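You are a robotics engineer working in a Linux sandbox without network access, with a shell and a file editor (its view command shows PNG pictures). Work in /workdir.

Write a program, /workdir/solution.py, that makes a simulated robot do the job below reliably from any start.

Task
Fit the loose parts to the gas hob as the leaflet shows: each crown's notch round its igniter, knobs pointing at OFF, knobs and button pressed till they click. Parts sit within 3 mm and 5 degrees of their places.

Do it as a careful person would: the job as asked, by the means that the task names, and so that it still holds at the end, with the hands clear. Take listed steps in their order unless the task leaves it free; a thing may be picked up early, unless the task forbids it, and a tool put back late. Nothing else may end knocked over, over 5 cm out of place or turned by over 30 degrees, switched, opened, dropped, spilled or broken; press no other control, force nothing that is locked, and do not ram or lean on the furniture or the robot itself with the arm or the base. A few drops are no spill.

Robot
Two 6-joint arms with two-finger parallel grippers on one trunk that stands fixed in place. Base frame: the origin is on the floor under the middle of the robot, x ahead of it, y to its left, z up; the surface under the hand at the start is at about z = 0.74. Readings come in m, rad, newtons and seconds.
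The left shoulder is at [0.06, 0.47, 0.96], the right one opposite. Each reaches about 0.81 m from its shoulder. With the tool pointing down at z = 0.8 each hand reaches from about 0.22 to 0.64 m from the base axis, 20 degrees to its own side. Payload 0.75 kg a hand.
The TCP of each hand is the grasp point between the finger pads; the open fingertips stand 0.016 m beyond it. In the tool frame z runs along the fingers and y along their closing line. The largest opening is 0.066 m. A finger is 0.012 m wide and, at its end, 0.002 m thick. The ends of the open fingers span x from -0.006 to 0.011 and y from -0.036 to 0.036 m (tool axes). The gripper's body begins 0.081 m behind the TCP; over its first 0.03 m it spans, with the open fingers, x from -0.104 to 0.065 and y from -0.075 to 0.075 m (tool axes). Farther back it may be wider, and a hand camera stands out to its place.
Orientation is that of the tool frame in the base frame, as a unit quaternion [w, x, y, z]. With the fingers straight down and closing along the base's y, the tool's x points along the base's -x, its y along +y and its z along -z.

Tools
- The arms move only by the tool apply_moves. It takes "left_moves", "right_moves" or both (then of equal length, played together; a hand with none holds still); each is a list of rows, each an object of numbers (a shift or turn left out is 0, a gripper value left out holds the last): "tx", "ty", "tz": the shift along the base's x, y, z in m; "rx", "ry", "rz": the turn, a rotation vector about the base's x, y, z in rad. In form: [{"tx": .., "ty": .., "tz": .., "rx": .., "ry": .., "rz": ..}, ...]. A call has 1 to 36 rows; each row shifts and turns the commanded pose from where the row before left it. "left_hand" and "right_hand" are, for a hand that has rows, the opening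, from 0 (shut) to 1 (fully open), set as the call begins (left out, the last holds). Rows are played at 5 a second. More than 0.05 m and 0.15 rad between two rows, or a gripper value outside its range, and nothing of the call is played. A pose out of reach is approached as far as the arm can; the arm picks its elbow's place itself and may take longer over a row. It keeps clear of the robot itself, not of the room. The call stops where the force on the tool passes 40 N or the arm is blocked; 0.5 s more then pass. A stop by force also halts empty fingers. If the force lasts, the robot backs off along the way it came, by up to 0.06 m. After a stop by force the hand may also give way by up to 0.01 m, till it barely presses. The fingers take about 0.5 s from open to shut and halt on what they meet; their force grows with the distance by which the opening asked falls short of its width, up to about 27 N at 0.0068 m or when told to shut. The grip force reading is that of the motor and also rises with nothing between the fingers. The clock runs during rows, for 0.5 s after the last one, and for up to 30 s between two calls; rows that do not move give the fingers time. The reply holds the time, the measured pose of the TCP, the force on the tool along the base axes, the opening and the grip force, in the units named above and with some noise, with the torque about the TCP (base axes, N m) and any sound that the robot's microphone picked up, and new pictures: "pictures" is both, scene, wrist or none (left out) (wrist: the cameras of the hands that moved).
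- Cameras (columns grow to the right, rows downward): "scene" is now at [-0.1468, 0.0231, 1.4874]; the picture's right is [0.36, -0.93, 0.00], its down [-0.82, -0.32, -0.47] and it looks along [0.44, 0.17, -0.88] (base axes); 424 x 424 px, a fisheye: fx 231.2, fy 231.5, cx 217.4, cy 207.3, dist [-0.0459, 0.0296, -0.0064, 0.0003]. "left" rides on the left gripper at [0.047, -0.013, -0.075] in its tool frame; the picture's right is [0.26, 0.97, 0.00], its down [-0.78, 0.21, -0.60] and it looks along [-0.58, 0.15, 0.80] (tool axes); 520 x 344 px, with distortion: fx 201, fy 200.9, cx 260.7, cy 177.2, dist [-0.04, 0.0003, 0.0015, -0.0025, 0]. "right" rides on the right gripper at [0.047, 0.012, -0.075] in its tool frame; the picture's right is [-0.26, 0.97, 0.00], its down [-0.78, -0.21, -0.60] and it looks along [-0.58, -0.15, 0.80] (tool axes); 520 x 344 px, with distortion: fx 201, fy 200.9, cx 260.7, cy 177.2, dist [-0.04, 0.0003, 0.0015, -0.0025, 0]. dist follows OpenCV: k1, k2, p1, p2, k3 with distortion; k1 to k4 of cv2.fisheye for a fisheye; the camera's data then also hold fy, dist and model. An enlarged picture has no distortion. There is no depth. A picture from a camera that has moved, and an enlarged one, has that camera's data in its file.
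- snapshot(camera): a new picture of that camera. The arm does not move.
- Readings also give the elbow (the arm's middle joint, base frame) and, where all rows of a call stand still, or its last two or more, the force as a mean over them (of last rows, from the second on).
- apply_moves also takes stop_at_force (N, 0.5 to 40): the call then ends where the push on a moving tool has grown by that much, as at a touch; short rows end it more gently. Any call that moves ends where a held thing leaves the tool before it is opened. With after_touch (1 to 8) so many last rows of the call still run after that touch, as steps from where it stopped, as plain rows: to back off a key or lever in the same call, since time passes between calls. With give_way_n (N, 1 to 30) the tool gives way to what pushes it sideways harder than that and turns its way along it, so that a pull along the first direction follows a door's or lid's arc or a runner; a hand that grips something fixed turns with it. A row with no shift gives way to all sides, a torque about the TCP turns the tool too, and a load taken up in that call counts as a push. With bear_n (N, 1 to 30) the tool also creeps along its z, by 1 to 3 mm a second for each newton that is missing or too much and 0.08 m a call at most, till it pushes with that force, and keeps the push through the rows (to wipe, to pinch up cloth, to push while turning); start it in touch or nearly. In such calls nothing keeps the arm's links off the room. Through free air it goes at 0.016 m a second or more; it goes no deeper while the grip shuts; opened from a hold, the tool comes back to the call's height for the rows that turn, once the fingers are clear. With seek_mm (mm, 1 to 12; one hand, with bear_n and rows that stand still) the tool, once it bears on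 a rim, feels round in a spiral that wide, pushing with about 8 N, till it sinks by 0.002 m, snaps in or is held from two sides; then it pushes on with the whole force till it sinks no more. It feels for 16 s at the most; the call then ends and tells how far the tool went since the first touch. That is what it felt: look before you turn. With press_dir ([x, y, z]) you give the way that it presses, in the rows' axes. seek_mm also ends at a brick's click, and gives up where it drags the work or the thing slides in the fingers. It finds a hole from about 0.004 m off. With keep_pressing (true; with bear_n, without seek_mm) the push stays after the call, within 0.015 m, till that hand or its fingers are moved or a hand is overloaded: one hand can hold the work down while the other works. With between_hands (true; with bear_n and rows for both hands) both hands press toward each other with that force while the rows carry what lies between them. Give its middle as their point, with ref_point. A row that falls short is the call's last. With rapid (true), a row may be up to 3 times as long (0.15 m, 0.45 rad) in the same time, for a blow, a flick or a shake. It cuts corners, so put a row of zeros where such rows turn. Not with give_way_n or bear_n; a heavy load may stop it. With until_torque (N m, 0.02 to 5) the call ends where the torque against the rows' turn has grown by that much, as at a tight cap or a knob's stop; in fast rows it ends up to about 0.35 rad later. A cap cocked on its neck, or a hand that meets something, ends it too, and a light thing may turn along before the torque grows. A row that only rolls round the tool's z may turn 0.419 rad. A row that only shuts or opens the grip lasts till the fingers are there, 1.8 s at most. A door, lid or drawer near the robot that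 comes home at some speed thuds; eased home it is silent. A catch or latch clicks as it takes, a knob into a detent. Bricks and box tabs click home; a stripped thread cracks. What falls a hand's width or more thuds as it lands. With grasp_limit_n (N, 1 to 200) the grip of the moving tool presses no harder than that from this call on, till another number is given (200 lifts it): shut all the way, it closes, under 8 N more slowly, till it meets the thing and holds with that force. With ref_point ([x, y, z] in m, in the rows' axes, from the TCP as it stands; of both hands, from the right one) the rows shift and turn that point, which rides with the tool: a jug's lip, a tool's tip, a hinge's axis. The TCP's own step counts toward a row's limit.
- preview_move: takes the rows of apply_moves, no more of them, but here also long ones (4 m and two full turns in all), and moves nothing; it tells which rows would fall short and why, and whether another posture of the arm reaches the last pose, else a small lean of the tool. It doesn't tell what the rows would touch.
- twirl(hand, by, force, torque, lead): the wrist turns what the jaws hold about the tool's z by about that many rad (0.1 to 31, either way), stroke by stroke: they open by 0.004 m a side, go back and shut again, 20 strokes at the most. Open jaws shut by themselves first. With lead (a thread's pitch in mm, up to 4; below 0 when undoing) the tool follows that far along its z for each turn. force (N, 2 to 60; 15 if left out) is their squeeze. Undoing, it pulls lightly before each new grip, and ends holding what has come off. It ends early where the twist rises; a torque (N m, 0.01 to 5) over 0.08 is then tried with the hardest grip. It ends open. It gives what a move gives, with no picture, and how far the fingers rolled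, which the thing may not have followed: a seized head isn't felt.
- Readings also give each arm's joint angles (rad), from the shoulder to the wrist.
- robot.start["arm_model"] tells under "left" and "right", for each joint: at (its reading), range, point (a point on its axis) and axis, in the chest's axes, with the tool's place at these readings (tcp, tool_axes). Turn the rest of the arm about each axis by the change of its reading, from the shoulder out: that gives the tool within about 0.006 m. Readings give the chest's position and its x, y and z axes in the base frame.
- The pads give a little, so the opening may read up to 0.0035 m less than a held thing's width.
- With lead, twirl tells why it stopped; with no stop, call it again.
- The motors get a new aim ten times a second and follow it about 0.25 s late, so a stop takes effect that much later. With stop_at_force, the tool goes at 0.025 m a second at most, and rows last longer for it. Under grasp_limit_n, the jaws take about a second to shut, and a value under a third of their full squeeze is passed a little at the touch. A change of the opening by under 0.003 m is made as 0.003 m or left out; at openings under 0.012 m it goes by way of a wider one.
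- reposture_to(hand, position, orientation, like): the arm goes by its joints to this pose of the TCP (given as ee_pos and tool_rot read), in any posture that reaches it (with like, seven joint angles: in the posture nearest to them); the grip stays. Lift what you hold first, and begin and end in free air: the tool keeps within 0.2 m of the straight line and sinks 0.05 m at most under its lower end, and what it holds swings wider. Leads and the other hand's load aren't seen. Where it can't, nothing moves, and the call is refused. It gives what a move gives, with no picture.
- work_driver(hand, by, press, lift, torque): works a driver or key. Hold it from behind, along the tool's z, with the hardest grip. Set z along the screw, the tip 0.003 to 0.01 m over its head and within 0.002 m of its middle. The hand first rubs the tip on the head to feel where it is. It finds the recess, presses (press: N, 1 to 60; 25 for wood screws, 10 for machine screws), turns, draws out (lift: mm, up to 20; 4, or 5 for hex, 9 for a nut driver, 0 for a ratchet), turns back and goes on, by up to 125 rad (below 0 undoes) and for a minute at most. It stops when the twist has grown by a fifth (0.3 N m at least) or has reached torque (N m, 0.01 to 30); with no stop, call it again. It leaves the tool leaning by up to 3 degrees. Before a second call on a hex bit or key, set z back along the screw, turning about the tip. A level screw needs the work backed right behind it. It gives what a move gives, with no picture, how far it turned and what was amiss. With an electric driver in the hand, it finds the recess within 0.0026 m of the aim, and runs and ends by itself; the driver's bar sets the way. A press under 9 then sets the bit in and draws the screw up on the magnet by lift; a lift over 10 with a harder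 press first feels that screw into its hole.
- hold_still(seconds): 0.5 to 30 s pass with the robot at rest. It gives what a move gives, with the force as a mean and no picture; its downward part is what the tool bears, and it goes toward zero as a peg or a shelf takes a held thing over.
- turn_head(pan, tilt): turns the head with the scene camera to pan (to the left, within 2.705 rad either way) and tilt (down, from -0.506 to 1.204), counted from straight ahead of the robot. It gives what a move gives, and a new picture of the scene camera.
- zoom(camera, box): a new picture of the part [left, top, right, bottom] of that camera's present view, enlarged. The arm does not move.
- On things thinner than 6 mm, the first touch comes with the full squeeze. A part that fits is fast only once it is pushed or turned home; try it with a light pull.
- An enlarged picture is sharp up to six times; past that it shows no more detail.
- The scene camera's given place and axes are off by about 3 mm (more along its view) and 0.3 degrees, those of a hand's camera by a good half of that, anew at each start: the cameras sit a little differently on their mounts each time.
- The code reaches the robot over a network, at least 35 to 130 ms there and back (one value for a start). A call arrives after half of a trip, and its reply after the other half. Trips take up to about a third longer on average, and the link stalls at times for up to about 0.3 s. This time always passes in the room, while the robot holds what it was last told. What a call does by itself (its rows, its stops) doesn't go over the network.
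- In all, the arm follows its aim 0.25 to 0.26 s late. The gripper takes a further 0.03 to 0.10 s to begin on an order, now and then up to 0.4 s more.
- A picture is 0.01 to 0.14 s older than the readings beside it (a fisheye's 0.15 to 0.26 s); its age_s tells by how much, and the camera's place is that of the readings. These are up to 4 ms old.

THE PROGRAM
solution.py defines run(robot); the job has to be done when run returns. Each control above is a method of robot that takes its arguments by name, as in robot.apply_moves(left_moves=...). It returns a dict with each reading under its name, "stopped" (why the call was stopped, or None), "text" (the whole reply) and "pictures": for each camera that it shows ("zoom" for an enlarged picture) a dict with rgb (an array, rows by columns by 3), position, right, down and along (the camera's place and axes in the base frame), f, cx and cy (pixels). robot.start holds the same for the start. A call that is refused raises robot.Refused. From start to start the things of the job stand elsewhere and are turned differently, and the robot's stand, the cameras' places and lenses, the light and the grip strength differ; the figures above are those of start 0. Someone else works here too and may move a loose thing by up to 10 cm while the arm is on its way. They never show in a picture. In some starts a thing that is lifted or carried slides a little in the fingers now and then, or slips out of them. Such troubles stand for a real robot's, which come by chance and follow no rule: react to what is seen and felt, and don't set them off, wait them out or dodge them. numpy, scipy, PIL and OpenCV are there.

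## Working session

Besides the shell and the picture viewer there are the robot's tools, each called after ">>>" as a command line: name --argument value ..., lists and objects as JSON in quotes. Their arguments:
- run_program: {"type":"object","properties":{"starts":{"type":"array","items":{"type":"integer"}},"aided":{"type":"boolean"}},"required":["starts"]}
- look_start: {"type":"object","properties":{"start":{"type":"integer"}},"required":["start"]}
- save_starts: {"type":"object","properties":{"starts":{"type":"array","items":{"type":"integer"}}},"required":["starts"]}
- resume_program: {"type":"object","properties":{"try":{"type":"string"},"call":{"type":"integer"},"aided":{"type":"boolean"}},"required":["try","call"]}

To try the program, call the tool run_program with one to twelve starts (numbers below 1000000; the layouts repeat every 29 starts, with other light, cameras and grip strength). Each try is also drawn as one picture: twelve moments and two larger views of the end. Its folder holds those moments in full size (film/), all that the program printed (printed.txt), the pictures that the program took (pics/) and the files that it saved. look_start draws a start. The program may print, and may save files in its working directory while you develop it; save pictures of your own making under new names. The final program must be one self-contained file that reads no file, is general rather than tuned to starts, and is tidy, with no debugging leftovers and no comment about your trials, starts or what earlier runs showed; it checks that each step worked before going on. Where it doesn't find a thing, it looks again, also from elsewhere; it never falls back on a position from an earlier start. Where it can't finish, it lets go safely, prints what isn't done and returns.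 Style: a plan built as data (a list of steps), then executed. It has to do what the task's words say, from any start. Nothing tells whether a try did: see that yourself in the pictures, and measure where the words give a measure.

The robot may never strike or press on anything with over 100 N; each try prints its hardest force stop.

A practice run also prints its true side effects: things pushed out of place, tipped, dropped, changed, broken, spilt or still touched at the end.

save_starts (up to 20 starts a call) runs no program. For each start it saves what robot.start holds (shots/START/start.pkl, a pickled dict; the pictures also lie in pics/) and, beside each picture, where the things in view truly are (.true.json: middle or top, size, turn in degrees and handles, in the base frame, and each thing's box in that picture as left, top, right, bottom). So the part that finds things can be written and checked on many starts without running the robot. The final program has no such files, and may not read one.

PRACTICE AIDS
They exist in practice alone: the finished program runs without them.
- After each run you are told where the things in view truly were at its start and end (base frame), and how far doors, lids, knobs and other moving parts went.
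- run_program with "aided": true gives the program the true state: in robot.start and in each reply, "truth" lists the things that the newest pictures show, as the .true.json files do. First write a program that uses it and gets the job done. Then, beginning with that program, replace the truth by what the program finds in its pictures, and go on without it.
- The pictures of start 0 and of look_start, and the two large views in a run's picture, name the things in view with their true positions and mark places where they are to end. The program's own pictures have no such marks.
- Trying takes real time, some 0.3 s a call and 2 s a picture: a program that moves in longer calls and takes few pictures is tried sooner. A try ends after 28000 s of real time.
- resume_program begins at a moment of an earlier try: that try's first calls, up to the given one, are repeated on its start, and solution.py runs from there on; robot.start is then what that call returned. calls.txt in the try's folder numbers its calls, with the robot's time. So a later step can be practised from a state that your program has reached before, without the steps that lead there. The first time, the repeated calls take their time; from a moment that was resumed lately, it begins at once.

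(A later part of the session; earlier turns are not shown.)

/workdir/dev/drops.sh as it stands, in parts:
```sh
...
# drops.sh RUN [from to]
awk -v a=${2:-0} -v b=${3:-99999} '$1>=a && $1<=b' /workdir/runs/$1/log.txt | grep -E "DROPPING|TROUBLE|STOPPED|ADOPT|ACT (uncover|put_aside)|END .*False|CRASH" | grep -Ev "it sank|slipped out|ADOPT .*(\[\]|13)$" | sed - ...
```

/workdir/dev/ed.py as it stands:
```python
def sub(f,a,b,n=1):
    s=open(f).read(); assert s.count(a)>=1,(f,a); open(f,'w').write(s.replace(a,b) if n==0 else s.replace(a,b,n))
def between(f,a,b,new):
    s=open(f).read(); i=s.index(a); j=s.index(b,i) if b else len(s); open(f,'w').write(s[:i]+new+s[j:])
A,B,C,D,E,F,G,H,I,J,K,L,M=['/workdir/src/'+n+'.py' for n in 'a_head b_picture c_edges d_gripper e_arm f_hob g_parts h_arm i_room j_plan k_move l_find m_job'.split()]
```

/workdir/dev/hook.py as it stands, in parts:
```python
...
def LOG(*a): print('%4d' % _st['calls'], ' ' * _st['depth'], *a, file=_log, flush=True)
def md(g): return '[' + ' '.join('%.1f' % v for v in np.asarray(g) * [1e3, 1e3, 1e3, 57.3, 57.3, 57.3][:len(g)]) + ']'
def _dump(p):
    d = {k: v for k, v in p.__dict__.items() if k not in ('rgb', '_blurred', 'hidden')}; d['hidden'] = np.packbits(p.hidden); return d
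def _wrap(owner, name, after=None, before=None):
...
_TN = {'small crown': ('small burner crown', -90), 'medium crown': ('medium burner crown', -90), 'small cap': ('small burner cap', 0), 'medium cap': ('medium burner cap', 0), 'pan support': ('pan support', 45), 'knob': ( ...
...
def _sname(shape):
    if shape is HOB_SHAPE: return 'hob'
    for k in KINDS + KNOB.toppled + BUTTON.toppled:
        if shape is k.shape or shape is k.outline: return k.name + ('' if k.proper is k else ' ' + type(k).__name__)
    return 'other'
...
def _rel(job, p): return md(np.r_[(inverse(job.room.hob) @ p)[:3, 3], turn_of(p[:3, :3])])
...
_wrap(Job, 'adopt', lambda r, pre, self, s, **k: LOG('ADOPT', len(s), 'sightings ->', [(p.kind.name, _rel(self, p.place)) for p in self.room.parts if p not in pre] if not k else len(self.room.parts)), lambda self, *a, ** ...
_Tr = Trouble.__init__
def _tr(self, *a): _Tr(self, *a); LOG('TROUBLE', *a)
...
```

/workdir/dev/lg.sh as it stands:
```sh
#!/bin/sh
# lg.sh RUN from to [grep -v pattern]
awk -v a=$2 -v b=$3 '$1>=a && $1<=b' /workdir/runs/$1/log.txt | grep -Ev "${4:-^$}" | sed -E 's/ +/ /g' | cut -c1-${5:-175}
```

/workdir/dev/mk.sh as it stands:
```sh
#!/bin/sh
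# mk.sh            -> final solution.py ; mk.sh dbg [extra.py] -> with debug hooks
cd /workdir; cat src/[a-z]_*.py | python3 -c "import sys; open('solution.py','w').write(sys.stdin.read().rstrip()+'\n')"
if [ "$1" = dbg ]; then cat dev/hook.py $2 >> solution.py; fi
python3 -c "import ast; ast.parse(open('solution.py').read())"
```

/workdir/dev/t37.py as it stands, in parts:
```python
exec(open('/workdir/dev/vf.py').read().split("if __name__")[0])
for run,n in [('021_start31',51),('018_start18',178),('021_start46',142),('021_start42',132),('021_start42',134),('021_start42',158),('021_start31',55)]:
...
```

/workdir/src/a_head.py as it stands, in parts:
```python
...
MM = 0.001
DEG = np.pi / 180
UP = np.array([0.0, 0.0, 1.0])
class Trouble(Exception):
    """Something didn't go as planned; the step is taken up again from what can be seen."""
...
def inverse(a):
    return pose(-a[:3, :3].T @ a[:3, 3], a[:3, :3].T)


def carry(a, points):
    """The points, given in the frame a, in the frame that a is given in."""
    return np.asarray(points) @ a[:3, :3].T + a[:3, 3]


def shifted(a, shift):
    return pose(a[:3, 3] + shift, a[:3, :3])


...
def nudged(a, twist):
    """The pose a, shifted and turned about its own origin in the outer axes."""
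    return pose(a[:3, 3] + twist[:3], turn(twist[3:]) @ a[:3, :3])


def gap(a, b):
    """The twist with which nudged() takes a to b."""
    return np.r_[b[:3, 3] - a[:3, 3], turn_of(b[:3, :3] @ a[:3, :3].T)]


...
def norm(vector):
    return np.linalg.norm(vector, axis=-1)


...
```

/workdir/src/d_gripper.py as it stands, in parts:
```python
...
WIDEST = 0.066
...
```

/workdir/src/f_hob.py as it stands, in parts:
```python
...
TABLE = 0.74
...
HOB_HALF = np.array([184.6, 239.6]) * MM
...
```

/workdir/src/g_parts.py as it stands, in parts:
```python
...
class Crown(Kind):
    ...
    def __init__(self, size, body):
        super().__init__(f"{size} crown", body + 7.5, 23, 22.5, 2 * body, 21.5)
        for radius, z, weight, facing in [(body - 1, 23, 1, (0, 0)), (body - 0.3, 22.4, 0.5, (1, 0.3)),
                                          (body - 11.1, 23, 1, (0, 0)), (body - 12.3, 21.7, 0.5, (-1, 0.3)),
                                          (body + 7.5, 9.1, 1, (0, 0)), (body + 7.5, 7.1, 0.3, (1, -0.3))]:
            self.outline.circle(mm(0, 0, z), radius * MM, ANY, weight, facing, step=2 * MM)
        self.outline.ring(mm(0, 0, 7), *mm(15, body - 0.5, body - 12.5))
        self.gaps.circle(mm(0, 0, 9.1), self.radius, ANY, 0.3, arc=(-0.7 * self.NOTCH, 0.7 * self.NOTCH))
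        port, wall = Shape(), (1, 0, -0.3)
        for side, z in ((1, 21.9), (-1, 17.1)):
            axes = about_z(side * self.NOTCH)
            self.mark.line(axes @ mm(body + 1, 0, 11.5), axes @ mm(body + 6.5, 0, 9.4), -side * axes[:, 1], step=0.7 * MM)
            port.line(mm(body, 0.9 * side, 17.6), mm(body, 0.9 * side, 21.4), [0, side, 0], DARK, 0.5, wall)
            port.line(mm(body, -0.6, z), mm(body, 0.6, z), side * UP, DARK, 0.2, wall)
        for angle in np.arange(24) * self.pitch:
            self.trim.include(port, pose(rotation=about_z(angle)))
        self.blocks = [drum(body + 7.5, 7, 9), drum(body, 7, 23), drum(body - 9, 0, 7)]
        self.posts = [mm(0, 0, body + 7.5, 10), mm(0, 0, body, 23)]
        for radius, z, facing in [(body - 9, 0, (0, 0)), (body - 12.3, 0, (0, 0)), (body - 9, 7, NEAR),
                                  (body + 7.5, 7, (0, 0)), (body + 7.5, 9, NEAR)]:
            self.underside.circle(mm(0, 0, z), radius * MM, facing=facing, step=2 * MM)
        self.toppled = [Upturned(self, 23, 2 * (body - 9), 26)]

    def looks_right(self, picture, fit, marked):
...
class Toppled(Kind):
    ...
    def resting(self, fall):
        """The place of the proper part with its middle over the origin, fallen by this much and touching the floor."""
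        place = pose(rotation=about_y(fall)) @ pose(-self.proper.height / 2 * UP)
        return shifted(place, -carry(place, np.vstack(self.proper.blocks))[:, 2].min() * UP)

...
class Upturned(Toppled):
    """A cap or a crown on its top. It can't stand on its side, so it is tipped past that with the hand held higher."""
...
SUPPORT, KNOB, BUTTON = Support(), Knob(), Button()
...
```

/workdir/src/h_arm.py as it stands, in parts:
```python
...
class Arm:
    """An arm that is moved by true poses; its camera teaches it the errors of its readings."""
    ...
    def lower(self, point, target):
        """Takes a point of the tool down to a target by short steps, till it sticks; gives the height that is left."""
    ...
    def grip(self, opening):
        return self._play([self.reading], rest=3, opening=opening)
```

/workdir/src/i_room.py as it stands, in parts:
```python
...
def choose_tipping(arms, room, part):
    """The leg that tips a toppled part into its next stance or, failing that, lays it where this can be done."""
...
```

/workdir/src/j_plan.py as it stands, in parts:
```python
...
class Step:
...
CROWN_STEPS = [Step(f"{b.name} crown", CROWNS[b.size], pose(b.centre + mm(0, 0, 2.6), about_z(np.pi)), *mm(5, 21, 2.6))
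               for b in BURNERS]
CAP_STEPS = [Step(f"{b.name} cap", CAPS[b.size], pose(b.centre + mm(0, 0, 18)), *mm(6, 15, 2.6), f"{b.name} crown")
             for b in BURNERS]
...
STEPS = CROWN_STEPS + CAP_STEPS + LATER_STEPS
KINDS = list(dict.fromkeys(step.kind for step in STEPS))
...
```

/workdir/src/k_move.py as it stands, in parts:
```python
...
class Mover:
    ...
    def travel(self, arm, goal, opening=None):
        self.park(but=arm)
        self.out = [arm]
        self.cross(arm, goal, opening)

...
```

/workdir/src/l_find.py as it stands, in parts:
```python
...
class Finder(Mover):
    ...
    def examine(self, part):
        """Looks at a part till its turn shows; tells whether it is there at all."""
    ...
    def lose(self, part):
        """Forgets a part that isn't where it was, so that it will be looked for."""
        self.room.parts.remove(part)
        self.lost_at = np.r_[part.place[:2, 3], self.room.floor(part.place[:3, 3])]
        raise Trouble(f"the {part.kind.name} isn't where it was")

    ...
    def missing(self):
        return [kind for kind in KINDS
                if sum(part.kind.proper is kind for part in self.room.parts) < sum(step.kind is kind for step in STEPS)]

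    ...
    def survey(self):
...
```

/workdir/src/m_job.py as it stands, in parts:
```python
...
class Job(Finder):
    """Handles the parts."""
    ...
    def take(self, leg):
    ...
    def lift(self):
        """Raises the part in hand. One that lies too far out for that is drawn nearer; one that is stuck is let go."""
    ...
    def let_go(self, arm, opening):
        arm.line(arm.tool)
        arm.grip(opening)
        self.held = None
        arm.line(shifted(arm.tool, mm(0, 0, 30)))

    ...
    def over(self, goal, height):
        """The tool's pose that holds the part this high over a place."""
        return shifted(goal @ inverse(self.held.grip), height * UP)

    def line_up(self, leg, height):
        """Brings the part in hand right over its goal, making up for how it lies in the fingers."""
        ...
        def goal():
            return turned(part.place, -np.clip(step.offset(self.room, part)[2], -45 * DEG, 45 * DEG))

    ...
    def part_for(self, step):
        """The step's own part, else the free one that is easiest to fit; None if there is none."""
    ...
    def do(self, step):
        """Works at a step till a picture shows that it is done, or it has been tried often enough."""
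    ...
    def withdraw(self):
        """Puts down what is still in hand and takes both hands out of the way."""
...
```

```bash
cd /workdir && python3 - <<'E'
exec(open('dev/ed.py').read())
sub('dev/hook.py', "for k in KINDS + KNOB.toppled + BUTTON.toppled:", "for k in KINDS + [t for k in KINDS for t in k.toppled]:")
sub('dev/vf.py', "KINDS + KNOB.toppled + BUTTON.toppled", "KINDS + [t for k in KINDS for t in k.toppled]")
sub('dev/hook.py', "_Tr = Trouble.__init__", '''_scans = open('scans.pkl', 'wb')
def _scan(self, pic, centre):
    pickle.dump(dict(pic=_dump(pic), centre=centre, hob=self.room.hob, leaflet=self.room.leaflet, missing=[k.name for k in self.missing()], parts=[(_sname(p.kind.shape), p.place) for p in self.room.parts], truth=_st['truth'], thob=_st['thob'], lost=self.lost_at), _scans); _scans.flush()
_wrap(Job, 'scan', None, _scan)
_Tr = Trouble.__init__''')
E
cat > dev/x_flip.py <<'E'


import copy
def _run(robot):
    job = Job(robot); job.survey(); room = job.room
    for step in CROWN_STEPS[:2] + CAP_STEPS[:2]:
        try:
            part = job.part_for(step); kind = part.kind; up = kind.toppled[0]
            job.examine(part)
            fake = copy.copy(kind); fake.proper = fake.next_stance = up; fake.release = WIDEST
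            fake.tipped = shifted(up.resting(-110 * DEG), 32 * MM * UP)
            part.kind = fake; leg = choose_tipping(job.arms, room, part); part.kind = kind
            job.take(leg); job.lift()
            job.travel(leg.arm, job.over(leg.goal, 30 * MM)); job.line_up(leg, 12 * MM)
            leg.arm.lower(job.held.grip[:3, 3], leg.goal[:3, 3]); job.let_go(leg.arm, WIDEST)
            part.place = leg.result.place; LOG('DROPPING by flip')
            job.lose(part)
        except Trouble as e:
            pass
        job.do(step)
    job.withdraw()
E
sh dev/mk.sh dbg dev/x_flip.py
```

```text
(no output)
```

>>> run_program --starts '[1,2]' --aided true

```text
start 1: the program ran to its end; ended at 1072 s after 749 calls; force stops 1, the hardest at 50 N; side effects: none; picture: runs/024_start1/film.png
truly, at the start (base frame, m): medium burner crown middle [0.521, -0.085, 0.751], turned -103.0 degrees; medium burner cap middle [0.446, -0.358, 0.746], turned -8.0 degrees; pan support middle [0.33, 0.611, 0.763], turned -71.0 degrees; medium burner crown middle [0.303, -0.095, 0.751], turned -159.0 degrees; medium burner cap middle [0.57, -0.255, 0.746], turned -98.0 degrees; pan support middle [0.603, 0.611, 0.763], turned -128.0 degrees; small burner crown middle [0.41, -0.093, 0.751], turned -89.0 degrees; small burner cap middle [0.661, -0.302, 0.746], turned 70.0 degrees; pan support middle [0.423, 0.816, 0.763], turned 93.0 degrees; hob knob middle [0.293, -0.192, 0.752], turned -31.0 degrees; hob knob middle [0.404, -0.175, 0.752], turned 64.0 degrees; hob knob middle [0.485, -0.17, 0.752], turned 91.0 degrees; spark button cap middle [0.363, -0.227, 0.748], turned 14.0 degrees; gas hob middle [0.44, 0.25, 0.773], turned -90.0 degrees
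truly, at the end (base frame, m): medium burner crown middle [0.521, -0.085, 0.751], turned -103.0 degrees; medium burner cap middle [0.526, 0.395, 0.81], turned 52.0 degrees; pan support middle [0.33, 0.611, 0.763], turned -71.0 degrees; medium burner crown middle [0.527, 0.395, 0.798], turned -87.0 degrees; medium burner cap middle [0.57, -0.255, 0.746], turned -98.0 degrees; pan support middle [0.603, 0.611, 0.763], turned -128.0 degrees; small burner crown middle [0.37, -0.081, 0.751], turned -134.0 degrees; small burner cap middle [0.352, 0.311, 0.794], turned -176.0 degrees; pan support middle [0.423, 0.816, 0.763], turned 93.0 degrees; hob knob middle [0.293, -0.192, 0.752], turned -31.0 degrees; hob knob middle [0.424, -0.171, 0.752], turned 39.0 degrees; hob knob middle [0.485, -0.17, 0.752], turned 91.0 degrees; spark button cap middle [0.366, -0.273, 0.749], turned -154.0 degrees; gas hob middle [0.44, 0.25, 0.773], turned -90.0 degrees

start 2: the program ran to its end; ended at 1251 s after 857 calls; force stops 0; side effects: none; picture: runs/024_start2/film.png
truly, at the start (base frame, m): medium burner crown middle [0.517, 0.073, 0.751], turned 71.0 degrees; medium burner cap middle [0.682, -0.108, 0.746], turned -143.0 degrees; pan support middle [0.345, 0.773, 0.763], turned -96.0 degrees; medium burner crown middle [0.31, 0.054, 0.751], turned -150.0 degrees; medium burner cap middle [0.541, -0.077, 0.746], turned -131.0 degrees; pan support middle [0.582, 0.757, 0.763], turned -71.0 degrees; small burner crown middle [0.408, 0.032, 0.751], turned -92.0 degrees; small burner cap middle [0.422, -0.164, 0.746], turned 1.0 degrees; pan support middle [0.423, 0.948, 0.763], turned 179.0 degrees; hob knob middle [0.278, -0.118, 0.752], turned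 172.0 degrees; hob knob middle [0.423, -0.231, 0.752], turned -169.0 degrees; hob knob middle [0.386, -0.071, 0.752], turned -7.0 degrees; spark button cap middle [0.29, -0.211, 0.748], turned -165.0 degrees; gas hob middle [0.44, 0.4, 0.773], turned -90.0 degrees
truly, at the end (base frame, m): medium burner crown middle [0.517, 0.073, 0.751], turned 71.0 degrees; medium burner cap middle [0.682, -0.108, 0.746], turned -143.0 degrees; pan support middle [0.345, 0.773, 0.763], turned -96.0 degrees; medium burner crown middle [0.347, 0.207, 0.799], turned -16.0 degrees; medium burner cap middle [0.325, -0.182, 0.746], turned -49.0 degrees; pan support middle [0.582, 0.757, 0.763], turned -71.0 degrees; small burner crown middle [0.353, 0.46, 0.798], turned -86.0 degrees; small burner cap middle [0.352, 0.46, 0.81], turned 15.0 degrees; pan support middle [0.423, 0.948, 0.763], turned 179.0 degrees; hob knob middle [0.278, -0.118, 0.752], turned 172.0 degrees; hob knob middle [0.423, -0.231, 0.752], turned -169.0 degrees; hob knob middle [0.386, -0.071, 0.752], turned -7.0 degrees; spark button cap middle [0.29, -0.211, 0.748], turned -165.0 degrees; gas hob middle [0.44, 0.4, 0.773], turned -90.0 degrees
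```

```bash
cd /workdir && for s in 1 2; do echo == $s; grep -E "DROPPING|TROUBLE|STOPPED|ADOPT.*\(|END |CRASH|LEG|MEASURE.*toppled" runs/024_start$s/log.txt | sed -E 's/ +/ /g; s/\(the readings.*//; s/ q \[.*//; s/\.[0-9]+//g' | cut -c1-170 | head -70; done
```

```text
== 1
 35 LEG right small crown from [-29 -345 -45 -0 -0 -178] to [9 -169 62 109 14 -10] relay cost 3 tilt 20
 53 TROUBLE reposture_to was refused: it found no way there; nothing moved
 57 TROUBLE reposture_to was refused: it found no way there; nothing moved
 61 TROUBLE reposture_to was refused: it found no way there; nothing moved
 65 TROUBLE reposture_to was refused: it found no way there; nothing moved
 69 TROUBLE reposture_to was refused: it found no way there; nothing moved
 73 TROUBLE reposture_to was refused: it found no way there; nothing moved
 77 TROUBLE reposture_to was refused: it found no way there; nothing moved
 81 TROUBLE reposture_to was refused: it found no way there; nothing moved
 85 TROUBLE reposture_to was refused: it found no way there; nothing moved
 89 TROUBLE reposture_to was refused: it found no way there; nothing moved
 93 TROUBLE reposture_to was refused: it found no way there; nothing moved
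 97 TROUBLE reposture_to was refused: it found no way there; nothing moved
 101 TROUBLE reposture_to was refused: it found no way there; nothing moved
 105 TROUBLE reposture_to was refused: it found no way there; nothing moved
 109 TROUBLE reposture_to was refused: it found no way there; nothing moved
 113 TROUBLE reposture_to was refused: it found no way there; nothing moved
 117 TROUBLE reposture_to was refused: it found no way there; nothing moved
 117 END front crown False 212s
 126 LEG right medium crown from [-139 -344 -45 0 0 111] to [-103 -540 -45 0 0 90] relay cost 3 tilt 0
 147 DROPPING by flip
 147 TROUBLE the medium crown isn't where it was
 151 ADOPT 2 sightings -> [('medium crown', '[-97 -536 -41 -3 -13 90]')]
 151 LEG right medium crown from [-97 -536 -41 -3 -13 90] to [-163 -300 -45 0 0 45] relay cost 2 tilt 3
 177 LEG left medium crown from [-163 -300 -45 0 0 45] to [88 145 2 -0 -0 -179] final cost 0 tilt 8
 209 STOPPED apply_moves stopped in row 3 (left hand): it sank and bears again, or is held from two sides; the commanded pose is now the measured one
 217 END rear left crown True 336s
 220 LEG right small cap from [219 -552 -49 -0 0 -0] to [-176 -560 -45 0 0 180] relay cost 14 tilt 20
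 250 DROPPING by flip
 250 TROUBLE the small cap isn't where it was
 254 ADOPT 2 sightings -> [('small cap', '[-175 -559 -45 0 0 0]')]
 254 LEG right small cap from [-175 -559 -45 0 0 0] to [-156 -280 -45 0 0 90] relay cost 2 tilt 0
 277 LEG left small cap from [-156 -280 -45 0 0 90] to [-88 60 18 0 0 165] final cost 0 tilt 0
 285 TROUBLE the small cap isn't where it was
 290 ADOPT 3 sightings -> [('small cap', '[-80 -256 -45 0 0 0]')]
 290 LEG right small cap from [-80 -256 -45 0 0 0] to [-156 -280 -45 0 0 30] relay cost 3 tilt 20
 310 LEG left small cap from [-156 -280 -45 0 0 30] to [-88 60 18 0 0 105] final cost 0 tilt 0
 354 LEG left small cap from [-89 60 10 5 14 104] to [-88 60 18 0 0 45] final cost 0 tilt 14
 357 TROUBLE the small cap lies otherwise than planned for
 357 LEG left small cap from [-87 59 0 -0 0 105] to [-88 60 18 0 0 15] final cost 11 tilt 0
 370 TROUBLE the fingers missed the small cap
 370 LEG left small cap from [-87 59 0 -0 -0 105] to [-88 60 18 -0 -0 -164] final cost 11 tilt 0
 382 STOPPED apply_moves stopped in row 2 (left hand): the force on the tool passed its limit at 50 N 
 409 TROUBLE the small cap isn't where it was
 414 MEASURE toppled small cap True True Upturned at [-88 60 796] yaw -0 tilt 1 TRUE [-88 61 794] yaw -176 tilt 0 ERR [0 -0 2] 0
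 414 ADOPT 2 sightings -> [('toppled small cap', '[-88 60 4 -0 0 0]')]
 414 LEG left toppled small cap from [-88 60 4 -0 0 0] to [-36 174 56 -103 -42 -30] relay cost 11 tilt 20
 417 MEASURE toppled small cap True True Upturned at [-87 60 796] yaw -0 tilt 1 TRUE [-88 61 794] yaw -176 tilt 0 ERR [0 -0 2] 0
 422 MEASURE toppled small cap True True Upturned at [-88 60 796] yaw -0 tilt 1 TRUE [-88 61 794] yaw -176 tilt 0 ERR [0 -0 2] 0
 435 TROUBLE the fingers missed the toppled small cap
 435 LEG left toppled small cap from [-87 60 5 -1 -1 0] to [-36 174 56 -83 -83 -58] relay cost 10 tilt 19
 438 MEASURE toppled small cap True True Upturned at [-88 60 796] yaw -0 tilt 2 TRUE [-88 61 794] yaw -176 tilt 0 ERR [-0 -0 2] 0
 442 MEASURE toppled small cap True True Upturned at [-88 60 796] yaw -0 tilt 0 TRUE [-88 61 794] yaw -176 tilt 0 ERR [-0 -0 2] 0
 454 TROUBLE the fingers missed the toppled small cap
 454 LEG left toppled small cap from [-88 60 4 -0 -0 0] to [-36 174 56 -83 -83 -58] relay cost 11 tilt 20
 457 MEASURE toppled small cap True True Upturned at [-88 60 796] yaw -0 tilt 1 TRUE [-88 61 794] yaw -176 tilt 0 ERR [-0 -0 2] 0
 461 MEASURE toppled small cap True True Upturned at [-88 60 796] yaw -0 tilt 0 TRUE [-88 61 794] yaw -176 tilt 0 ERR [-0 -0 2] 0
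 473 TROUBLE the fingers missed the toppled small cap
 473 LEG left toppled small cap from [-88 60 4 -0 -0 0] to [-36 174 56 -83 -83 -58] relay cost 11 tilt 19
 476 MEASURE toppled small cap True True Upturned at [-88 60 796] yaw -0 tilt 2 TRUE [-88 61 794] yaw -176 tilt 0 ERR [-0 -0 2] 0
 482 MEASURE toppled small cap True True Upturned at [-88 60 796] yaw -0 tilt 1 TRUE [-88 61 794] yaw -176 tilt 0 ERR [-0 -0 2] 0
 489 TROUBLE the fingers missed the toppled small cap
 489 LEG left toppled small cap from [-87 60 4 -0 -1 0] to [-36 174 56 -83 -83 -58] relay cost 11 tilt 19
 492 MEASURE toppled small cap True True Upturned at [-88 60 796] yaw -0 tilt 1 TRUE [-88 61 794] yaw -176 tilt 0 ERR [-0 -0 2] 0
 496 MEASURE toppled small cap True True Upturned at [-88 60 796] yaw -0 tilt 1 TRUE [-88 61 794] yaw -176 tilt 0 ERR [-0 -0 2] 0
 506 TROUBLE the fingers missed the toppled small cap
 506 LEG left toppled small cap from [-88 60 4 -0 -0 0] to [-36 174 56 -83 -83 -58] relay cost 11 tilt 19
 509 MEASURE toppled small cap True True Upturned at [-88 60 796] yaw -0 tilt 1 TRUE [-88 61 794] yaw -176 tilt 0 ERR [-0 -0 2] 0
 513 MEASURE toppled small cap True True Upturned at [-88 60 796] yaw -0 tilt 1 TRUE [-88 61 794] yaw -176 tilt 0 ERR [-0 -0 2] 0
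 526 TROUBLE the fingers missed the toppled small cap
== 2
 34 LEG left small crown from [-34 -367 -45 0 0 177] to [14 -170 62 56 -98 39] relay cost 3 tilt 30
 37 TROUBLE the small crown isn't where it was
 43 ADOPT 1 sightings -> [('small crown', '[8 -436 -38 0 -0 177]')]
 43 LEG left small crown from [8 -436 -38 0 -0 177] to [-88 60 2 0 0 179] final cost 2 tilt 24
 77 END front crown True 154s
 79 LEG left medium crown from [-131 -345 -45 0 0 120] to [-68 -149 69 -107 28 -20] relay cost 3 tilt 30
 103 DROPPING by flip
 103 TROUBLE the medium crown isn't where it was
 107 MEASURE toppled medium crown True True Upturned at [-70 -131 797] yaw 0 tilt 0 TRUE [-70 -132 797] yaw 1 tilt 180 ERR [-0 0 -0] 0
 107 ADOPT 1 sightings -> [('toppled medium crown', '[-70 -131 0 0 0 -0]')]
 107 LEG left toppled medium crown from [-70 -131 0 0 0 -0] to [-48 -149 71 -111 14 -30] relay cost 2 tilt 30
 109 MEASURE toppled medium crown True True Upturned at [-70 -130 797] yaw 0 tilt 0 TRUE [-70 -132 797] yaw 1 tilt 180 ERR [-0 1 -0] 0
 113 MEASURE toppled medium crown True True Upturned at [-70 -130 797] yaw 0 tilt 0 TRUE [-70 -132 797] yaw 1 tilt 180 ERR [-0 1 -0] 0
 135 TROUBLE the medium crown isn't where it was
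 139 MEASURE toppled medium crown True True Upturned at [-90 -189 797] yaw 0 tilt 0 TRUE [-89 -191 799] yaw -33 tilt 177 ERR [-1 1 -2] 0
 139 ADOPT 2 sightings -> [('toppled medium crown', '[-90 -189 0 0 0 -0]')]
 139 LEG left toppled medium crown from [-90 -189 0 0 0 -0] to [-68 -149 71 -103 -79 -84] relay cost 2 tilt 30
 141 MEASURE toppled medium crown True True Upturned at [-90 -190 797] yaw 0 tilt 0 TRUE [-89 -191 799] yaw -33 tilt 177 ERR [-1 0 -2] 0
 143 MEASURE toppled medium crown True True Upturned at [-90 -190 797] yaw 0 tilt 0 TRUE [-89 -191 799] yaw -33 tilt 177 ERR [-1 0 -2] 0
 169 TROUBLE the medium crown isn't where it was
 173 MEASURE toppled medium crown True True Upturned at [-88 -210 797] yaw 0 tilt 0 TRUE [-87 -210 799] yaw -141 tilt 177 ERR [-1 -0 -2] 0
 173 ADOPT 1 sightings -> [('toppled medium crown', '[-88 -210 0 0 0 -0]')]
 173 LEG left toppled medium crown from [-88 -210 0 0 0 -0] to [-68 -149 71 -101 42 -10] relay cost 2 tilt 30
 176 MEASURE toppled medium crown True True Upturned at [-87 -210 799] yaw 0 tilt 3 TRUE [-87 -210 799] yaw -141 tilt 177 ERR [-0 -0 0] 0
 181 MEASURE toppled medium crown True True Upturned at [-87 -209 798] yaw 0 tilt 3 TRUE [-87 -210 799] yaw -141 tilt 177 ERR [-0 0 -0] 0
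 204 TROUBLE the medium crown isn't where it was
 208 MEASURE toppled medium crown True True Upturned at [-90 -196 797] yaw 0 tilt 0 TRUE [-89 -197 799] yaw -126 tilt 177 ERR [-1 1 -2] 0
 208 ADOPT 1 sightings -> [('toppled medium crown', '[-90 -196 0 0 0 0]')]
 208 LEG left toppled medium crown from [-90 -196 0 0 0 0] to [-68 -149 71 -101 42 -10] relay cost 2 tilt 30
 211 MEASURE toppled medium crown True True Upturned at [-89 -196 799] yaw 0 tilt 3 TRUE [-89 -197 799] yaw -126 tilt 177 ERR [-0 0 0] 0
 216 MEASURE toppled medium crown True True Upturned at [-89 -196 799] yaw 0 tilt 3 TRUE [-89 -197 799] yaw -126 tilt 177 ERR [-0 0 0] 0
 239 TROUBLE the medium crown isn't where it was
 243 MEASURE toppled medium crown True True Upturned at [-95 -199 797] yaw 0 tilt 0 TRUE [-95 -200 797] yaw -115 tilt 180 ERR [-0 0 -0] 0
 243 ADOPT 1 sightings -> [('toppled medium crown', '[-95 -199 0 0 0 -0]')]
 243 LEG left toppled medium crown from [-95 -199 0 0 0 -0] to [-68 -149 71 -101 42 -10] relay cost 2 tilt 30
 245 MEASURE toppled medium crown True True Upturned at [-95 -199 797] yaw 0 tilt 0 TRUE [-95 -200 797] yaw -115 tilt 180 ERR [-0 0 -0] 0
 247 MEASURE toppled medium crown True True Upturned at [-95 -199 797] yaw 0 tilt 0 TRUE [-95 -200 797] yaw -115 tilt 180 ERR [-0 1 -0] 0
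 271 TROUBLE the medium crown isn't where it was
 275 MEASURE toppled medium crown True True Upturned at [-87 -208 797] yaw 0 tilt 0 TRUE [-87 -208 799] yaw -102 tilt 177 ERR [-0 -0 -2] 0
 275 ADOPT 1 sightings -> [('toppled medium crown', '[-87 -208 0 0 0 -0]')]
 275 LEG left toppled medium crown from [-87 -208 0 0 0 -0] to [-68 -149 71 -101 42 -10] relay cost 2 tilt 30
 278 MEASURE toppled medium crown True True Upturned at [-87 -208 799] yaw 0 tilt 3 TRUE [-87 -208 799] yaw -102 tilt 177 ERR [0 -0 0] 0
 284 MEASURE toppled medium crown True True Upturned at [-87 -207 798] yaw 0 tilt 3 TRUE [-87 -208 799] yaw -102 tilt 177 ERR [-0 0 -0] 0
 306 TROUBLE the medium crown isn't where it was
 310 MEASURE toppled medium crown True True Upturned at [-94 -200 797] yaw 0 tilt 0 TRUE [-94 -201 797] yaw -93 tilt 180 ERR [-0 0 -0] 0
 310 ADOPT 1 sightings -> [('toppled medium crown', '[-94 -200 0 0 0 -0]')]
 310 LEG left toppled medium crown from [-94 -200 0 0 0 -0] to [-68 -149 71 -101 42 -10] relay cost 2 tilt 30
 312 MEASURE toppled medium crown True True Upturned at [-94 -200 797] yaw 0 tilt 0 TRUE [-94 -201 797] yaw -93 tilt 180 ERR [-0 0 -0] 0
 314 MEASURE toppled medium crown True True Upturned at [-94 -200 797] yaw 0 tilt 0 TRUE [-94 -201 797] yaw -93 tilt 180 ERR [-0 1 -0] 0
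 337 TROUBLE the medium crown isn't where it was
 341 MEASURE toppled medium crown True True Upturned at [-94 -193 797] yaw 0 tilt 0 TRUE [-93 -193 799] yaw -106 tilt 177 ERR [-1 -0 -2] 0
 341 ADOPT 1 sightings -> [('toppled medium crown', '[-94 -193 0 0 0 -0]')]
 341 LEG left toppled medium crown from [-94 -193 0 0 0 -0] to [-68 -149 71 -101 42 -10] relay cost 2 tilt 30
 343 MEASURE toppled medium crown False True Upturned at [-94 -193 797] yaw 0 tilt 0 TRUE [-93 -193 799] yaw -106 tilt 177 ERR [-1 -0 -2] 0
 343 TROUBLE the toppled medium crown isn't where it was
 349 MEASURE toppled medium crown True True Upturned at [-94 -193 797] yaw 0 tilt 0 TRUE [-93 -193 799] yaw -106 tilt 177 ERR [-1 -0 -2] 0
 349 ADOPT 1 sightings -> [('toppled medium crown', '[-94 -193 0 0 0 -0]')]
 349 LEG left toppled medium crown from [-94 -193 0 0 0 -0] to [-68 -149 71 -101 42 -10] relay cost 2 tilt 30
 351 MEASURE toppled medium crown False True Upturned at [-94 -193 797] yaw 0 tilt 0 TRUE [-93 -193 799] yaw -106 tilt 177 ERR [-1 -0 -2] 0
 351 TROUBLE the toppled medium crown isn't where it was
 351 END rear left crown False 559s
 354 LEG right small cap from [-11 -562 -40 0 -1 0] to [-96 -580 -45 0 0 -60] relay cost 3 tilt 1
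 379 DROPPING by flip
 379 TROUBLE the small cap isn't where it was
 383 ADOPT 2 sightings -> [('small cap', '[-97 -579 -45 0 0 -0]')]
 383 LEG right small cap from [-97 -579 -45 0 0 -0] to [-156 -400 -45 0 0 15] relay cost 2 tilt 0
 406 LEG left small cap from [-156 -400 -45 0 0 15] to [-88 60 18 0 0 74] final cost 0 tilt 0
 443 END front cap True 655s
 446 LEG right medium cap from [105 -476 -45 0 0 -0] to [-131 -455 19 0 125 -76] relay cost 4 tilt 30
 471 DROPPING by flip
```

```bash
cd /workdir && sh dev/lg.sh 024_start2 113 136 "fit " 170; echo; awk '$1>=446' runs/024_start2/log.txt | grep -E "DROPPING|TROUBLE|STOPPED|ADOPT.*\(|END |CRASH|LEG|MEASURE.*toppled" | sed -E 's/ +/ /g; s/\(the readings.*//; s/ q \[.*//; s/\.[0-9]+//g' | cut -c1-150 | head -24;  sh dev/lg.sh 024_start1 35 58 "fit " 220; cat src/e_arm.py
```

```text
 113 MEASURE toppled medium crown True True Upturned at [-70.7 -130.3 797.0] yaw 0.1 tilt 0.0 TRUE [-70.0 -132.0 797.0] yaw 1 tilt 180 ERR [-0.7 1.7 -0.0] 0.0
 114 settle True [-1.1 0.0 2.1 0.2 0.0 -0.0] F [0. 0. 3.] n 1
 115 steer [-0.5 0.5 -0.1] dz -7.2 F [ 1. -2. 4.]
 116 steer [-0.2 -0.1 -0.9] dz 0.0 F [ 2. -2. 4.]
 117 steer [0.3 -0.3 -0.8] dz -7.0 F [ 2. -1. 4.]
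 118 grip 0.0 -> 39.9 [0.2 0.5 -0.1 0.3 -0.0 -0.3]
 119 line [-1.9 1.3 -4.0 -0.0 0.1 0.1] F [-0. -0. -7.] n 1
 120 cross left [0.407 0.272 0.89 ] miss [1.4 -0.7 1.9 -0.2 2.2 0.7]
 122 HELD toppled medium crown slid [-1.2 0.3 -0.1 0.2 -1.1 0.3] Upturned at [-41.4 -140.6 893.8] yaw -42.1 tilt 112.3 TRUE [-41.0 -141.0 896.0] yaw -176 tilt 69 ERR [-0.
 123 settle True [-0.5 0.1 -0.1 -0.5 0.6 -0.1] F [-8. 1. 4.] n 1
 124 steer [-0.2 0.2 -1.0] dz -3.5 F [-9. 2. 4.]
 125 steer [-0.2 -0.5 -1.2] dz -3.5 F [-8. 1. 4.]
 126 steer [1.7 0.0 -0.8] dz -3.5 F [-7. 1. 4.]
 127 line [0.1 0.0 -0.3 0.0 -0.1 0.0] F [-6. 0. 3.] n 1
 128 grip 66.0 -> 65.9 [-0.1 0.1 -0.0 -0.0 0.1 -0.0]
 129 line [2.5 -0.1 -3.5 0.0 -0.3 -0.1] F [10. -1. -7.] n 1
 130 cross left [0.428 0.251 0.895] miss [-2.3 -0.7 0.7 1.0 1.6 -1.4]
 131 MEASURE medium crown False False at [-43.5 -140.0 797.0] yaw -119.8 tilt 0.0 TRUE [-89.0 -191.0 799.0] yaw -33 tilt 177 ERR [45.5 51.0 -2.0] -86.8
 132 cross left [0.415 0.279 0.895] miss [1.7 -2.2 -4.5 1.0 0.5 -0.3]
 133 MEASURE medium crown False False at [-43.5 -140.0 797.0] yaw -119.8 tilt 0.0 TRUE [-89.0 -191.0 799.0] yaw -33 tilt 177 ERR [45.5 51.0 -2.0] -86.8
 134 cross left [0.409 0.226 0.895] miss [-3.3 -0.8 -0.5 0.3 2.4 0.4]
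 135 MEASURE medium crown False False at [-43.5 -140.0 797.0] yaw -119.8 tilt 0.0 TRUE [-89.0 -191.0 799.0] yaw -33 tilt 177 ERR [45.5 51.0 -2.0] -86.8
 135 TROUBLE the medium crown isn't where it was
 135 ACT find
 136 cross left [0.406 0.263 0.954] miss [4.9 -1.0 -4.4 1.0 -0.0 -0.0]

 446 LEG right medium cap from [105 -476 -45 0 0 -0] to [-131 -455 19 0 125 -76] relay cost 4 tilt 30
 471 DROPPING by flip
 471 TROUBLE the medium cap isn't where it was
 476 MEASURE toppled medium cap True True Upturned at [-103 -502 746] yaw 0 tilt 0 TRUE [-107 -505 746] yaw -50 tilt 180 ERR [3 2 0] 0
 476 ADOPT 2 sightings -> [('toppled medium cap', '[-103 -502 -45 0 0 -0]')]
 476 LEG right toppled medium cap from [-103 -502 -45 0 0 -0] to [-109 -580 -45 0 0 -45] relay cost 10 tilt 0
 478 MEASURE toppled medium cap True True Upturned at [-105 -503 746] yaw 0 tilt 0 TRUE [-107 -505 746] yaw -50 tilt 180 ERR [1 1 0] 0
 480 MEASURE toppled medium cap True True Upturned at [-104 -503 746] yaw 0 tilt 0 TRUE [-107 -505 746] yaw -50 tilt 180 ERR [2 1 0] 0
 496 LEG right toppled medium cap from [-109 -580 -45 0 0 0] to [-109 -580 -45 0 0 -45] relay cost 10 tilt 0
 498 MEASURE toppled medium cap True True Upturned at [-110 -579 746] yaw 0 tilt 0 TRUE [-113 -581 746] yaw -95 tilt 180 ERR [2 1 0] 0
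 501 MEASURE toppled medium cap True True Upturned at [-110 -580 746] yaw 0 tilt 0 TRUE [-113 -581 746] yaw -95 tilt 180 ERR [3 1 0] 0
 517 LEG right toppled medium cap from [-109 -580 -45 0 0 0] to [-109 -580 -45 0 0 -45] relay cost 10 tilt 0
 519 MEASURE toppled medium cap True True Upturned at [-108 -579 746] yaw 0 tilt 0 TRUE [-111 -581 746] yaw -139 tilt 180 ERR [2 1 0] 0
 522 MEASURE toppled medium cap True True Upturned at [-107 -580 746] yaw 0 tilt 0 TRUE [-111 -581 746] yaw -139 tilt 180 ERR [3 1 0] 0
 539 LEG right toppled medium cap from [-109 -580 -45 0 0 0] to [-109 -580 -45 0 0 -45] relay cost 10 tilt 0
 541 MEASURE toppled medium cap True True Upturned at [-109 -581 746] yaw 0 tilt 0 TRUE [-112 -583 746] yaw 176 tilt 180 ERR [2 1 0] 0
 544 MEASURE toppled medium cap True True Upturned at [-109 -581 746] yaw 0 tilt 0 TRUE [-112 -583 746] yaw 176 tilt 180 ERR [2 1 0] 0
 563 LEG right toppled medium cap from [-109 -580 -45 0 0 0] to [-109 -580 -45 0 0 -45] relay cost 10 tilt 0
 565 MEASURE toppled medium cap True True Upturned at [-110 -580 746] yaw 0 tilt 0 TRUE [-113 -582 746] yaw 131 tilt 180 ERR [2 1 0] 0
 568 MEASURE toppled medium cap True True Upturned at [-110 -580 746] yaw 0 tilt 0 TRUE [-113 -582 746] yaw 131 tilt 180 ERR [3 1 0] 0
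 587 LEG right toppled medium cap from [-109 -580 -45 0 0 0] to [-109 -580 -45 0 0 -45] relay cost 10 tilt 0
 589 MEASURE toppled medium cap True True Upturned at [-110 -579 746] yaw 0 tilt 0 TRUE [-113 -581 746] yaw 86 tilt 180 ERR [2 1 0] 0
 591 MEASURE toppled medium cap True True Upturned at [-110 -580 746] yaw 0 tilt 0 TRUE [-113 -581 746] yaw 86 tilt 180 ERR [3 0 0] 0
 611 LEG right toppled medium cap from [-109 -580 -45 0 0 0] to [-109 -580 -45 0 0 -45] relay cost 10 tilt 0
 35 MEASURE small crown True True at [-29.9 -345.2 751.5] yaw -178.7 tilt 0.0 TRUE [-30.0 -343.0 751.0] yaw -179 tilt 0 ERR [0.1 -2.2 0.5] 0.3
 35 LEG right small crown from [-29.9 -345.2 -45.5 -0.0 -0.0 -178.5] to [9.6 -169.2 62.8 109.3 14.4 -10.1] relay cost 3.3 tilt 20 q [0.68 0.75 1.47 0.42 0.89 1.68]
 36 cross right [ 0.419 -0.11 0.83 ] miss [-0.2 3.2 -1.7 -0.3 -0.1 0.2]
 37 MEASURE small crown True True at [-30.3 -345.3 751.5] yaw -178.7 tilt 0.0 TRUE [-30.0 -343.0 751.0] yaw -179 tilt 0 ERR [-0.3 -2.3 0.5] 0.3
 41 settle True [1.9 0.5 1.9 0.2 -0.2 -0.3] F [12. 10. -6.] n 4
 42 MEASURE small crown True True at [-30.5 -344.9 751.5] yaw -178.5 tilt 0.0 TRUE [-30.0 -343.0 751.0] yaw -179 tilt 0 ERR [-0.5 -1.9 0.5] 0.5
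 43 settle True [-1.6 -0.0 2.9 0.0 -0.2 0.2] F [2. 1. 3.] n 1
 44 steer [-1.9 -0.8 -2.2] dz -7.9 F [-1. -1. 4.]
 45 steer [0.2 0.4 -0.6] dz 0.0 F [3. 2. 2.]
 46 steer [-2.3 -2.2 -3.7] dz -9.7 F [-4. -3. 4.]
 47 steer [-1.3 -1.5 -3.7] dz 3.7 F [ 1. 2. -5.]
 48 steer [1.6 1.0 0.0] dz 3.7 F [ 9. 7. -6.]
 49 grip 0.0 -> 42.9 [0.6 -0.0 0.4 0.1 -0.3 0.3]
 50 line [-0.8 -1.3 -1.8 -0.5 0.5 -0.3] F [ 0. -0. -7.] n 1
 53 TROUBLE reposture_to was refused: it found no way there; nothing moved
 53 STEP front crown
 54 grip 0.0 -> 42.9 [-0.3 0.1 0.1 -0.3 -0.2 0.1]
 54 ACT put_aside
 55 line [-0.9 -0.5 -0.4 0.1 0.3 0.1] F [ 1. -0. -6.] n 1
 57 TROUBLE reposture_to was refused: it found no way there; nothing moved
 58 grip 0.0 -> 42.9 [-0.0 -0.1 -0.2 -0.1 -0.0 -0.1]
 58 ACT put_aside
# ------------------------------------------------------------- kinematics

TURNING = [0, 1, 3, 4, 5, 6]


class Kinematics:
    """A six-joint arm with a spherical wrist, from the robot's own description."""

    def __init__(self, model, chest):
        self.limits = np.array(model["range"])[TURNING]
        self.axes = unit(np.array(model["axis"], float)[TURNING])
        self.points = np.array(model["point"])[TURNING] + chest
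        self.tool = pose(np.array(model["tcp"]) + chest,
                         Rotation.from_matrix(np.array(model["tool_axes"]).T).as_matrix())
        self.tool, self.axes, self.points = self._chain(-np.array(model["at"])[TURNING])
        self.signs = np.sign(self.axes.sum(axis=1))
        self.shoulder = self.points[1]
        self.upper = (self.points[2] - self.shoulder)[[0, 2]]
        self.forearm = self.points[4, 2] - self.points[2, 2]
        self.hand = self.tool[2, 3] - self.points[4, 2]

    def _chain(self, joints):
        frame, axes, points = np.eye(4), [], []
        for axis, point, rotation in zip(self.axes, self.points, turn(self.axes * joints[:, None])):
            axes.append(frame[:3, :3] @ axis)
            points.append(carry(frame, point))
            frame = frame @ pose(point - rotation @ point, rotation)
        return frame @ self.tool, np.array(axes), np.array(points)

    def forward(self, joints):
        """The tool's pose and its Jacobian."""
        tool, axes, points = self._chain(joints)
        return tool, np.c_[np.cross(axes, tool[:3, 3] - points), axes].T

    def solve(self, tools):
        """Elbow-up joints for tool poses, and how much reach is left (below 0: too far)."""
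        rotations = tools[..., :3, :3] @ self.tool[:3, :3].T
        wrist = tools[..., :3, 3] - self.hand * rotations[..., 2] - self.shoulder
        waist = np.arctan2(wrist[..., 1], wrist[..., 0])
        upper, span = norm(self.upper), norm(wrist)
        cosine = (span ** 2 - upper ** 2 - self.forearm ** 2) / (2 * upper * self.forearm)
        bend = np.arccos(np.clip(cosine, -1, 1))
        slope = (np.arctan2(norm(wrist[..., :2]), wrist[..., 2])
                 - np.arctan2(self.forearm * np.sin(bend), upper + self.forearm * np.cos(bend)))
        offset = np.arctan2(*self.upper)
        forearm = Rotation.from_euler("ZY", np.stack([waist, slope + bend], axis=-1)).as_matrix()
        m = np.swapaxes(forearm, -1, -2) @ rotations
        joints = np.stack([waist, slope - offset, bend + offset,
                           np.arctan2(m[..., 1, 2], m[..., 0, 2]),
                           np.arccos(np.clip(m[..., 2, 2], -1, 1)),
                           np.arctan2(m[..., 2, 1], -m[..., 2, 0])], axis=-1)
        return joints * self.signs, upper + self.forearm - span
```

```bash
cd /workdir && python3 dev/vf.py x0.8 024_start2 107 113 124 127 135 raw 125 2>&1 | tail -3; grep -E "^ ?1(2|3)[0-9] .*(zoom|snap)" runs/024_start2/calls.txt
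```

```text
    L.append(cv2.resize(cv2.imread(files_of(run)[int(n)]),None,fx=scale,fy=scale)); continue
                                   ~~~~~~~~~~~~~^^^^^^^^
KeyError: 124
121 231.7 s zoom
122 231.9 s snapshot
131 247.0 s zoom
133 251.1 s zoom
135 256.9 s zoom
137 261.5 s snapshot
139 265.0 s zoom
```

```bash
cd /workdir && cat > dev/x_camp.py <<'E'


_st['limit'] = 3000
_follow = Arm.follow
_zones = {}
def _zone(job, tool):
    p = (inverse(job.room.hob) @ tool @ job.held.grip)[:2, 3]
    d = np.max(np.abs(p) - HOB_HALF); r = job.held.part.kind.radius
    return 'table' if d > r + 0.005 else 'plate' if d < -0.012 else 'edge'
def _dropping(self, tools, *a, **k):
    job = _st['job']
    if job and job.held and job.held.arm is self and _st.get('crossing') and len(tools) > 4 and job.held.part.kind.proper is job.held.part.kind and not _st.get('aside'):
        rng = _st['rng']; part = job.held.part
        left = _zones.setdefault(part.step, [z for z, p in _st.get('zones', (('table', 0.3), ('edge', 0.9), ('plate', 0.7))) if rng.random() < p])
        fine = [(i, nudged(tools[i], gap(tools[i], tools[i + 1]) * s)) for i in range(len(tools) - 2) for s in (0.1, 0.3, 0.5, 0.7, 0.9)]
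        for zone in list(left):
            spots = [f for f in fine if _zone(job, f[1]) == zone]
            if spots:
                left.remove(zone)
                n, tool = spots[rng.integers(len(spots))]
                r = _follow(self, [*tools[:n + 1], tool])
                if r['stopped']: return r
                LOG('DROPPING', zone, part.kind.name, _rel(job, self.tool @ job.held.grip))
                _st['dropped'] = (part.kind, [p for p in job.room.parts if p is not part and p.kind.proper is part.kind])
                _follow(self, tools[n + 1:n + 3], opening=min(WIDEST, part.kind.width + 0.012))
                raise Trouble('the part slipped out of the fingers')
    return _follow(self, tools, *a, **k)
Arm.follow = _dropping
def _landed(r, pre, self, camera, box=None):
    if _st.get('dropped') and _st['thob'] is not None:
        kind, others = _st['dropped']
        for t in _st['truth']:
            if t['name'] == _TN[kind.name][0] and all(norm(np.array(t['centre']) - carry(p.place, p.kind.height / 2 * UP)) > 0.02 for p in others):
                LOG('LANDED', kind.name, md(np.array(t['centre']) - _st['thob'] * [1, 1, 0] - [0, 0, TABLE]), 'tilt %.0f' % t['tilt']); _st['dropped'] = None; break
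_wrap(Link, 'picture', _landed)
_wrap(Job, 'put_aside', lambda *a: _st.update(aside=False), lambda *a: _st.update(aside=True))
_cross = Job.cross
def _crossing(self, *a, **k):
    _st['job'] = self; _st['crossing'] = True
    if 'rng' not in _st: _st['rng'] = np.random.default_rng(int(abs(self.link.robot.start['left_ee_pos'][0] * 1e4 + self.link.robot.start['right_ee_pos'][1] * 1e6)))
    try: return _cross(self, *a, **k)
    finally: _st['crossing'] = False
Job.cross = _crossing
_searches = Job.searches
Job.searches = lambda self: itertools.islice(_searches(self), 7 if self.lost_at is not None else 99)
TRIES = 9
PLAN = [Step(s.name, s.kind, s.seat, s.depth, s.entry, s.play, None) if 0 else s for s in STEPS]
def _work(self, plan):
    for step in plan:
        _st['aside'] = False
        self.do(step); self.undone.clear()
Job.work = _work
E
python3 - <<'E'
exec(open('/workdir/dev/ed.py').read())
sub(G, "        self.toppled = [Upturned(self, 23, 2 * (body - 9), 26)]\n", "        self.toppled = [Upturned(self, 23, 2 * (body - 9), 26)]\n")
E
cat >> dev/x_camp.py <<'E'
_ct = choose_tipping
def choose_tipping(arms, room, part):
    if isinstance(part.kind, Upturned): raise Trouble('no flips in this test')
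    return _ct(arms, room, part)
_do = Job.do
def _do2(self, step):
    if step in CAP_STEPS and step.after not in [d.name for d in self.done]: return
    _do(self, step)
Job.do = _do2
E
sh dev/mk.sh dbg dev/x_camp.py
```

```text
(no output)
```

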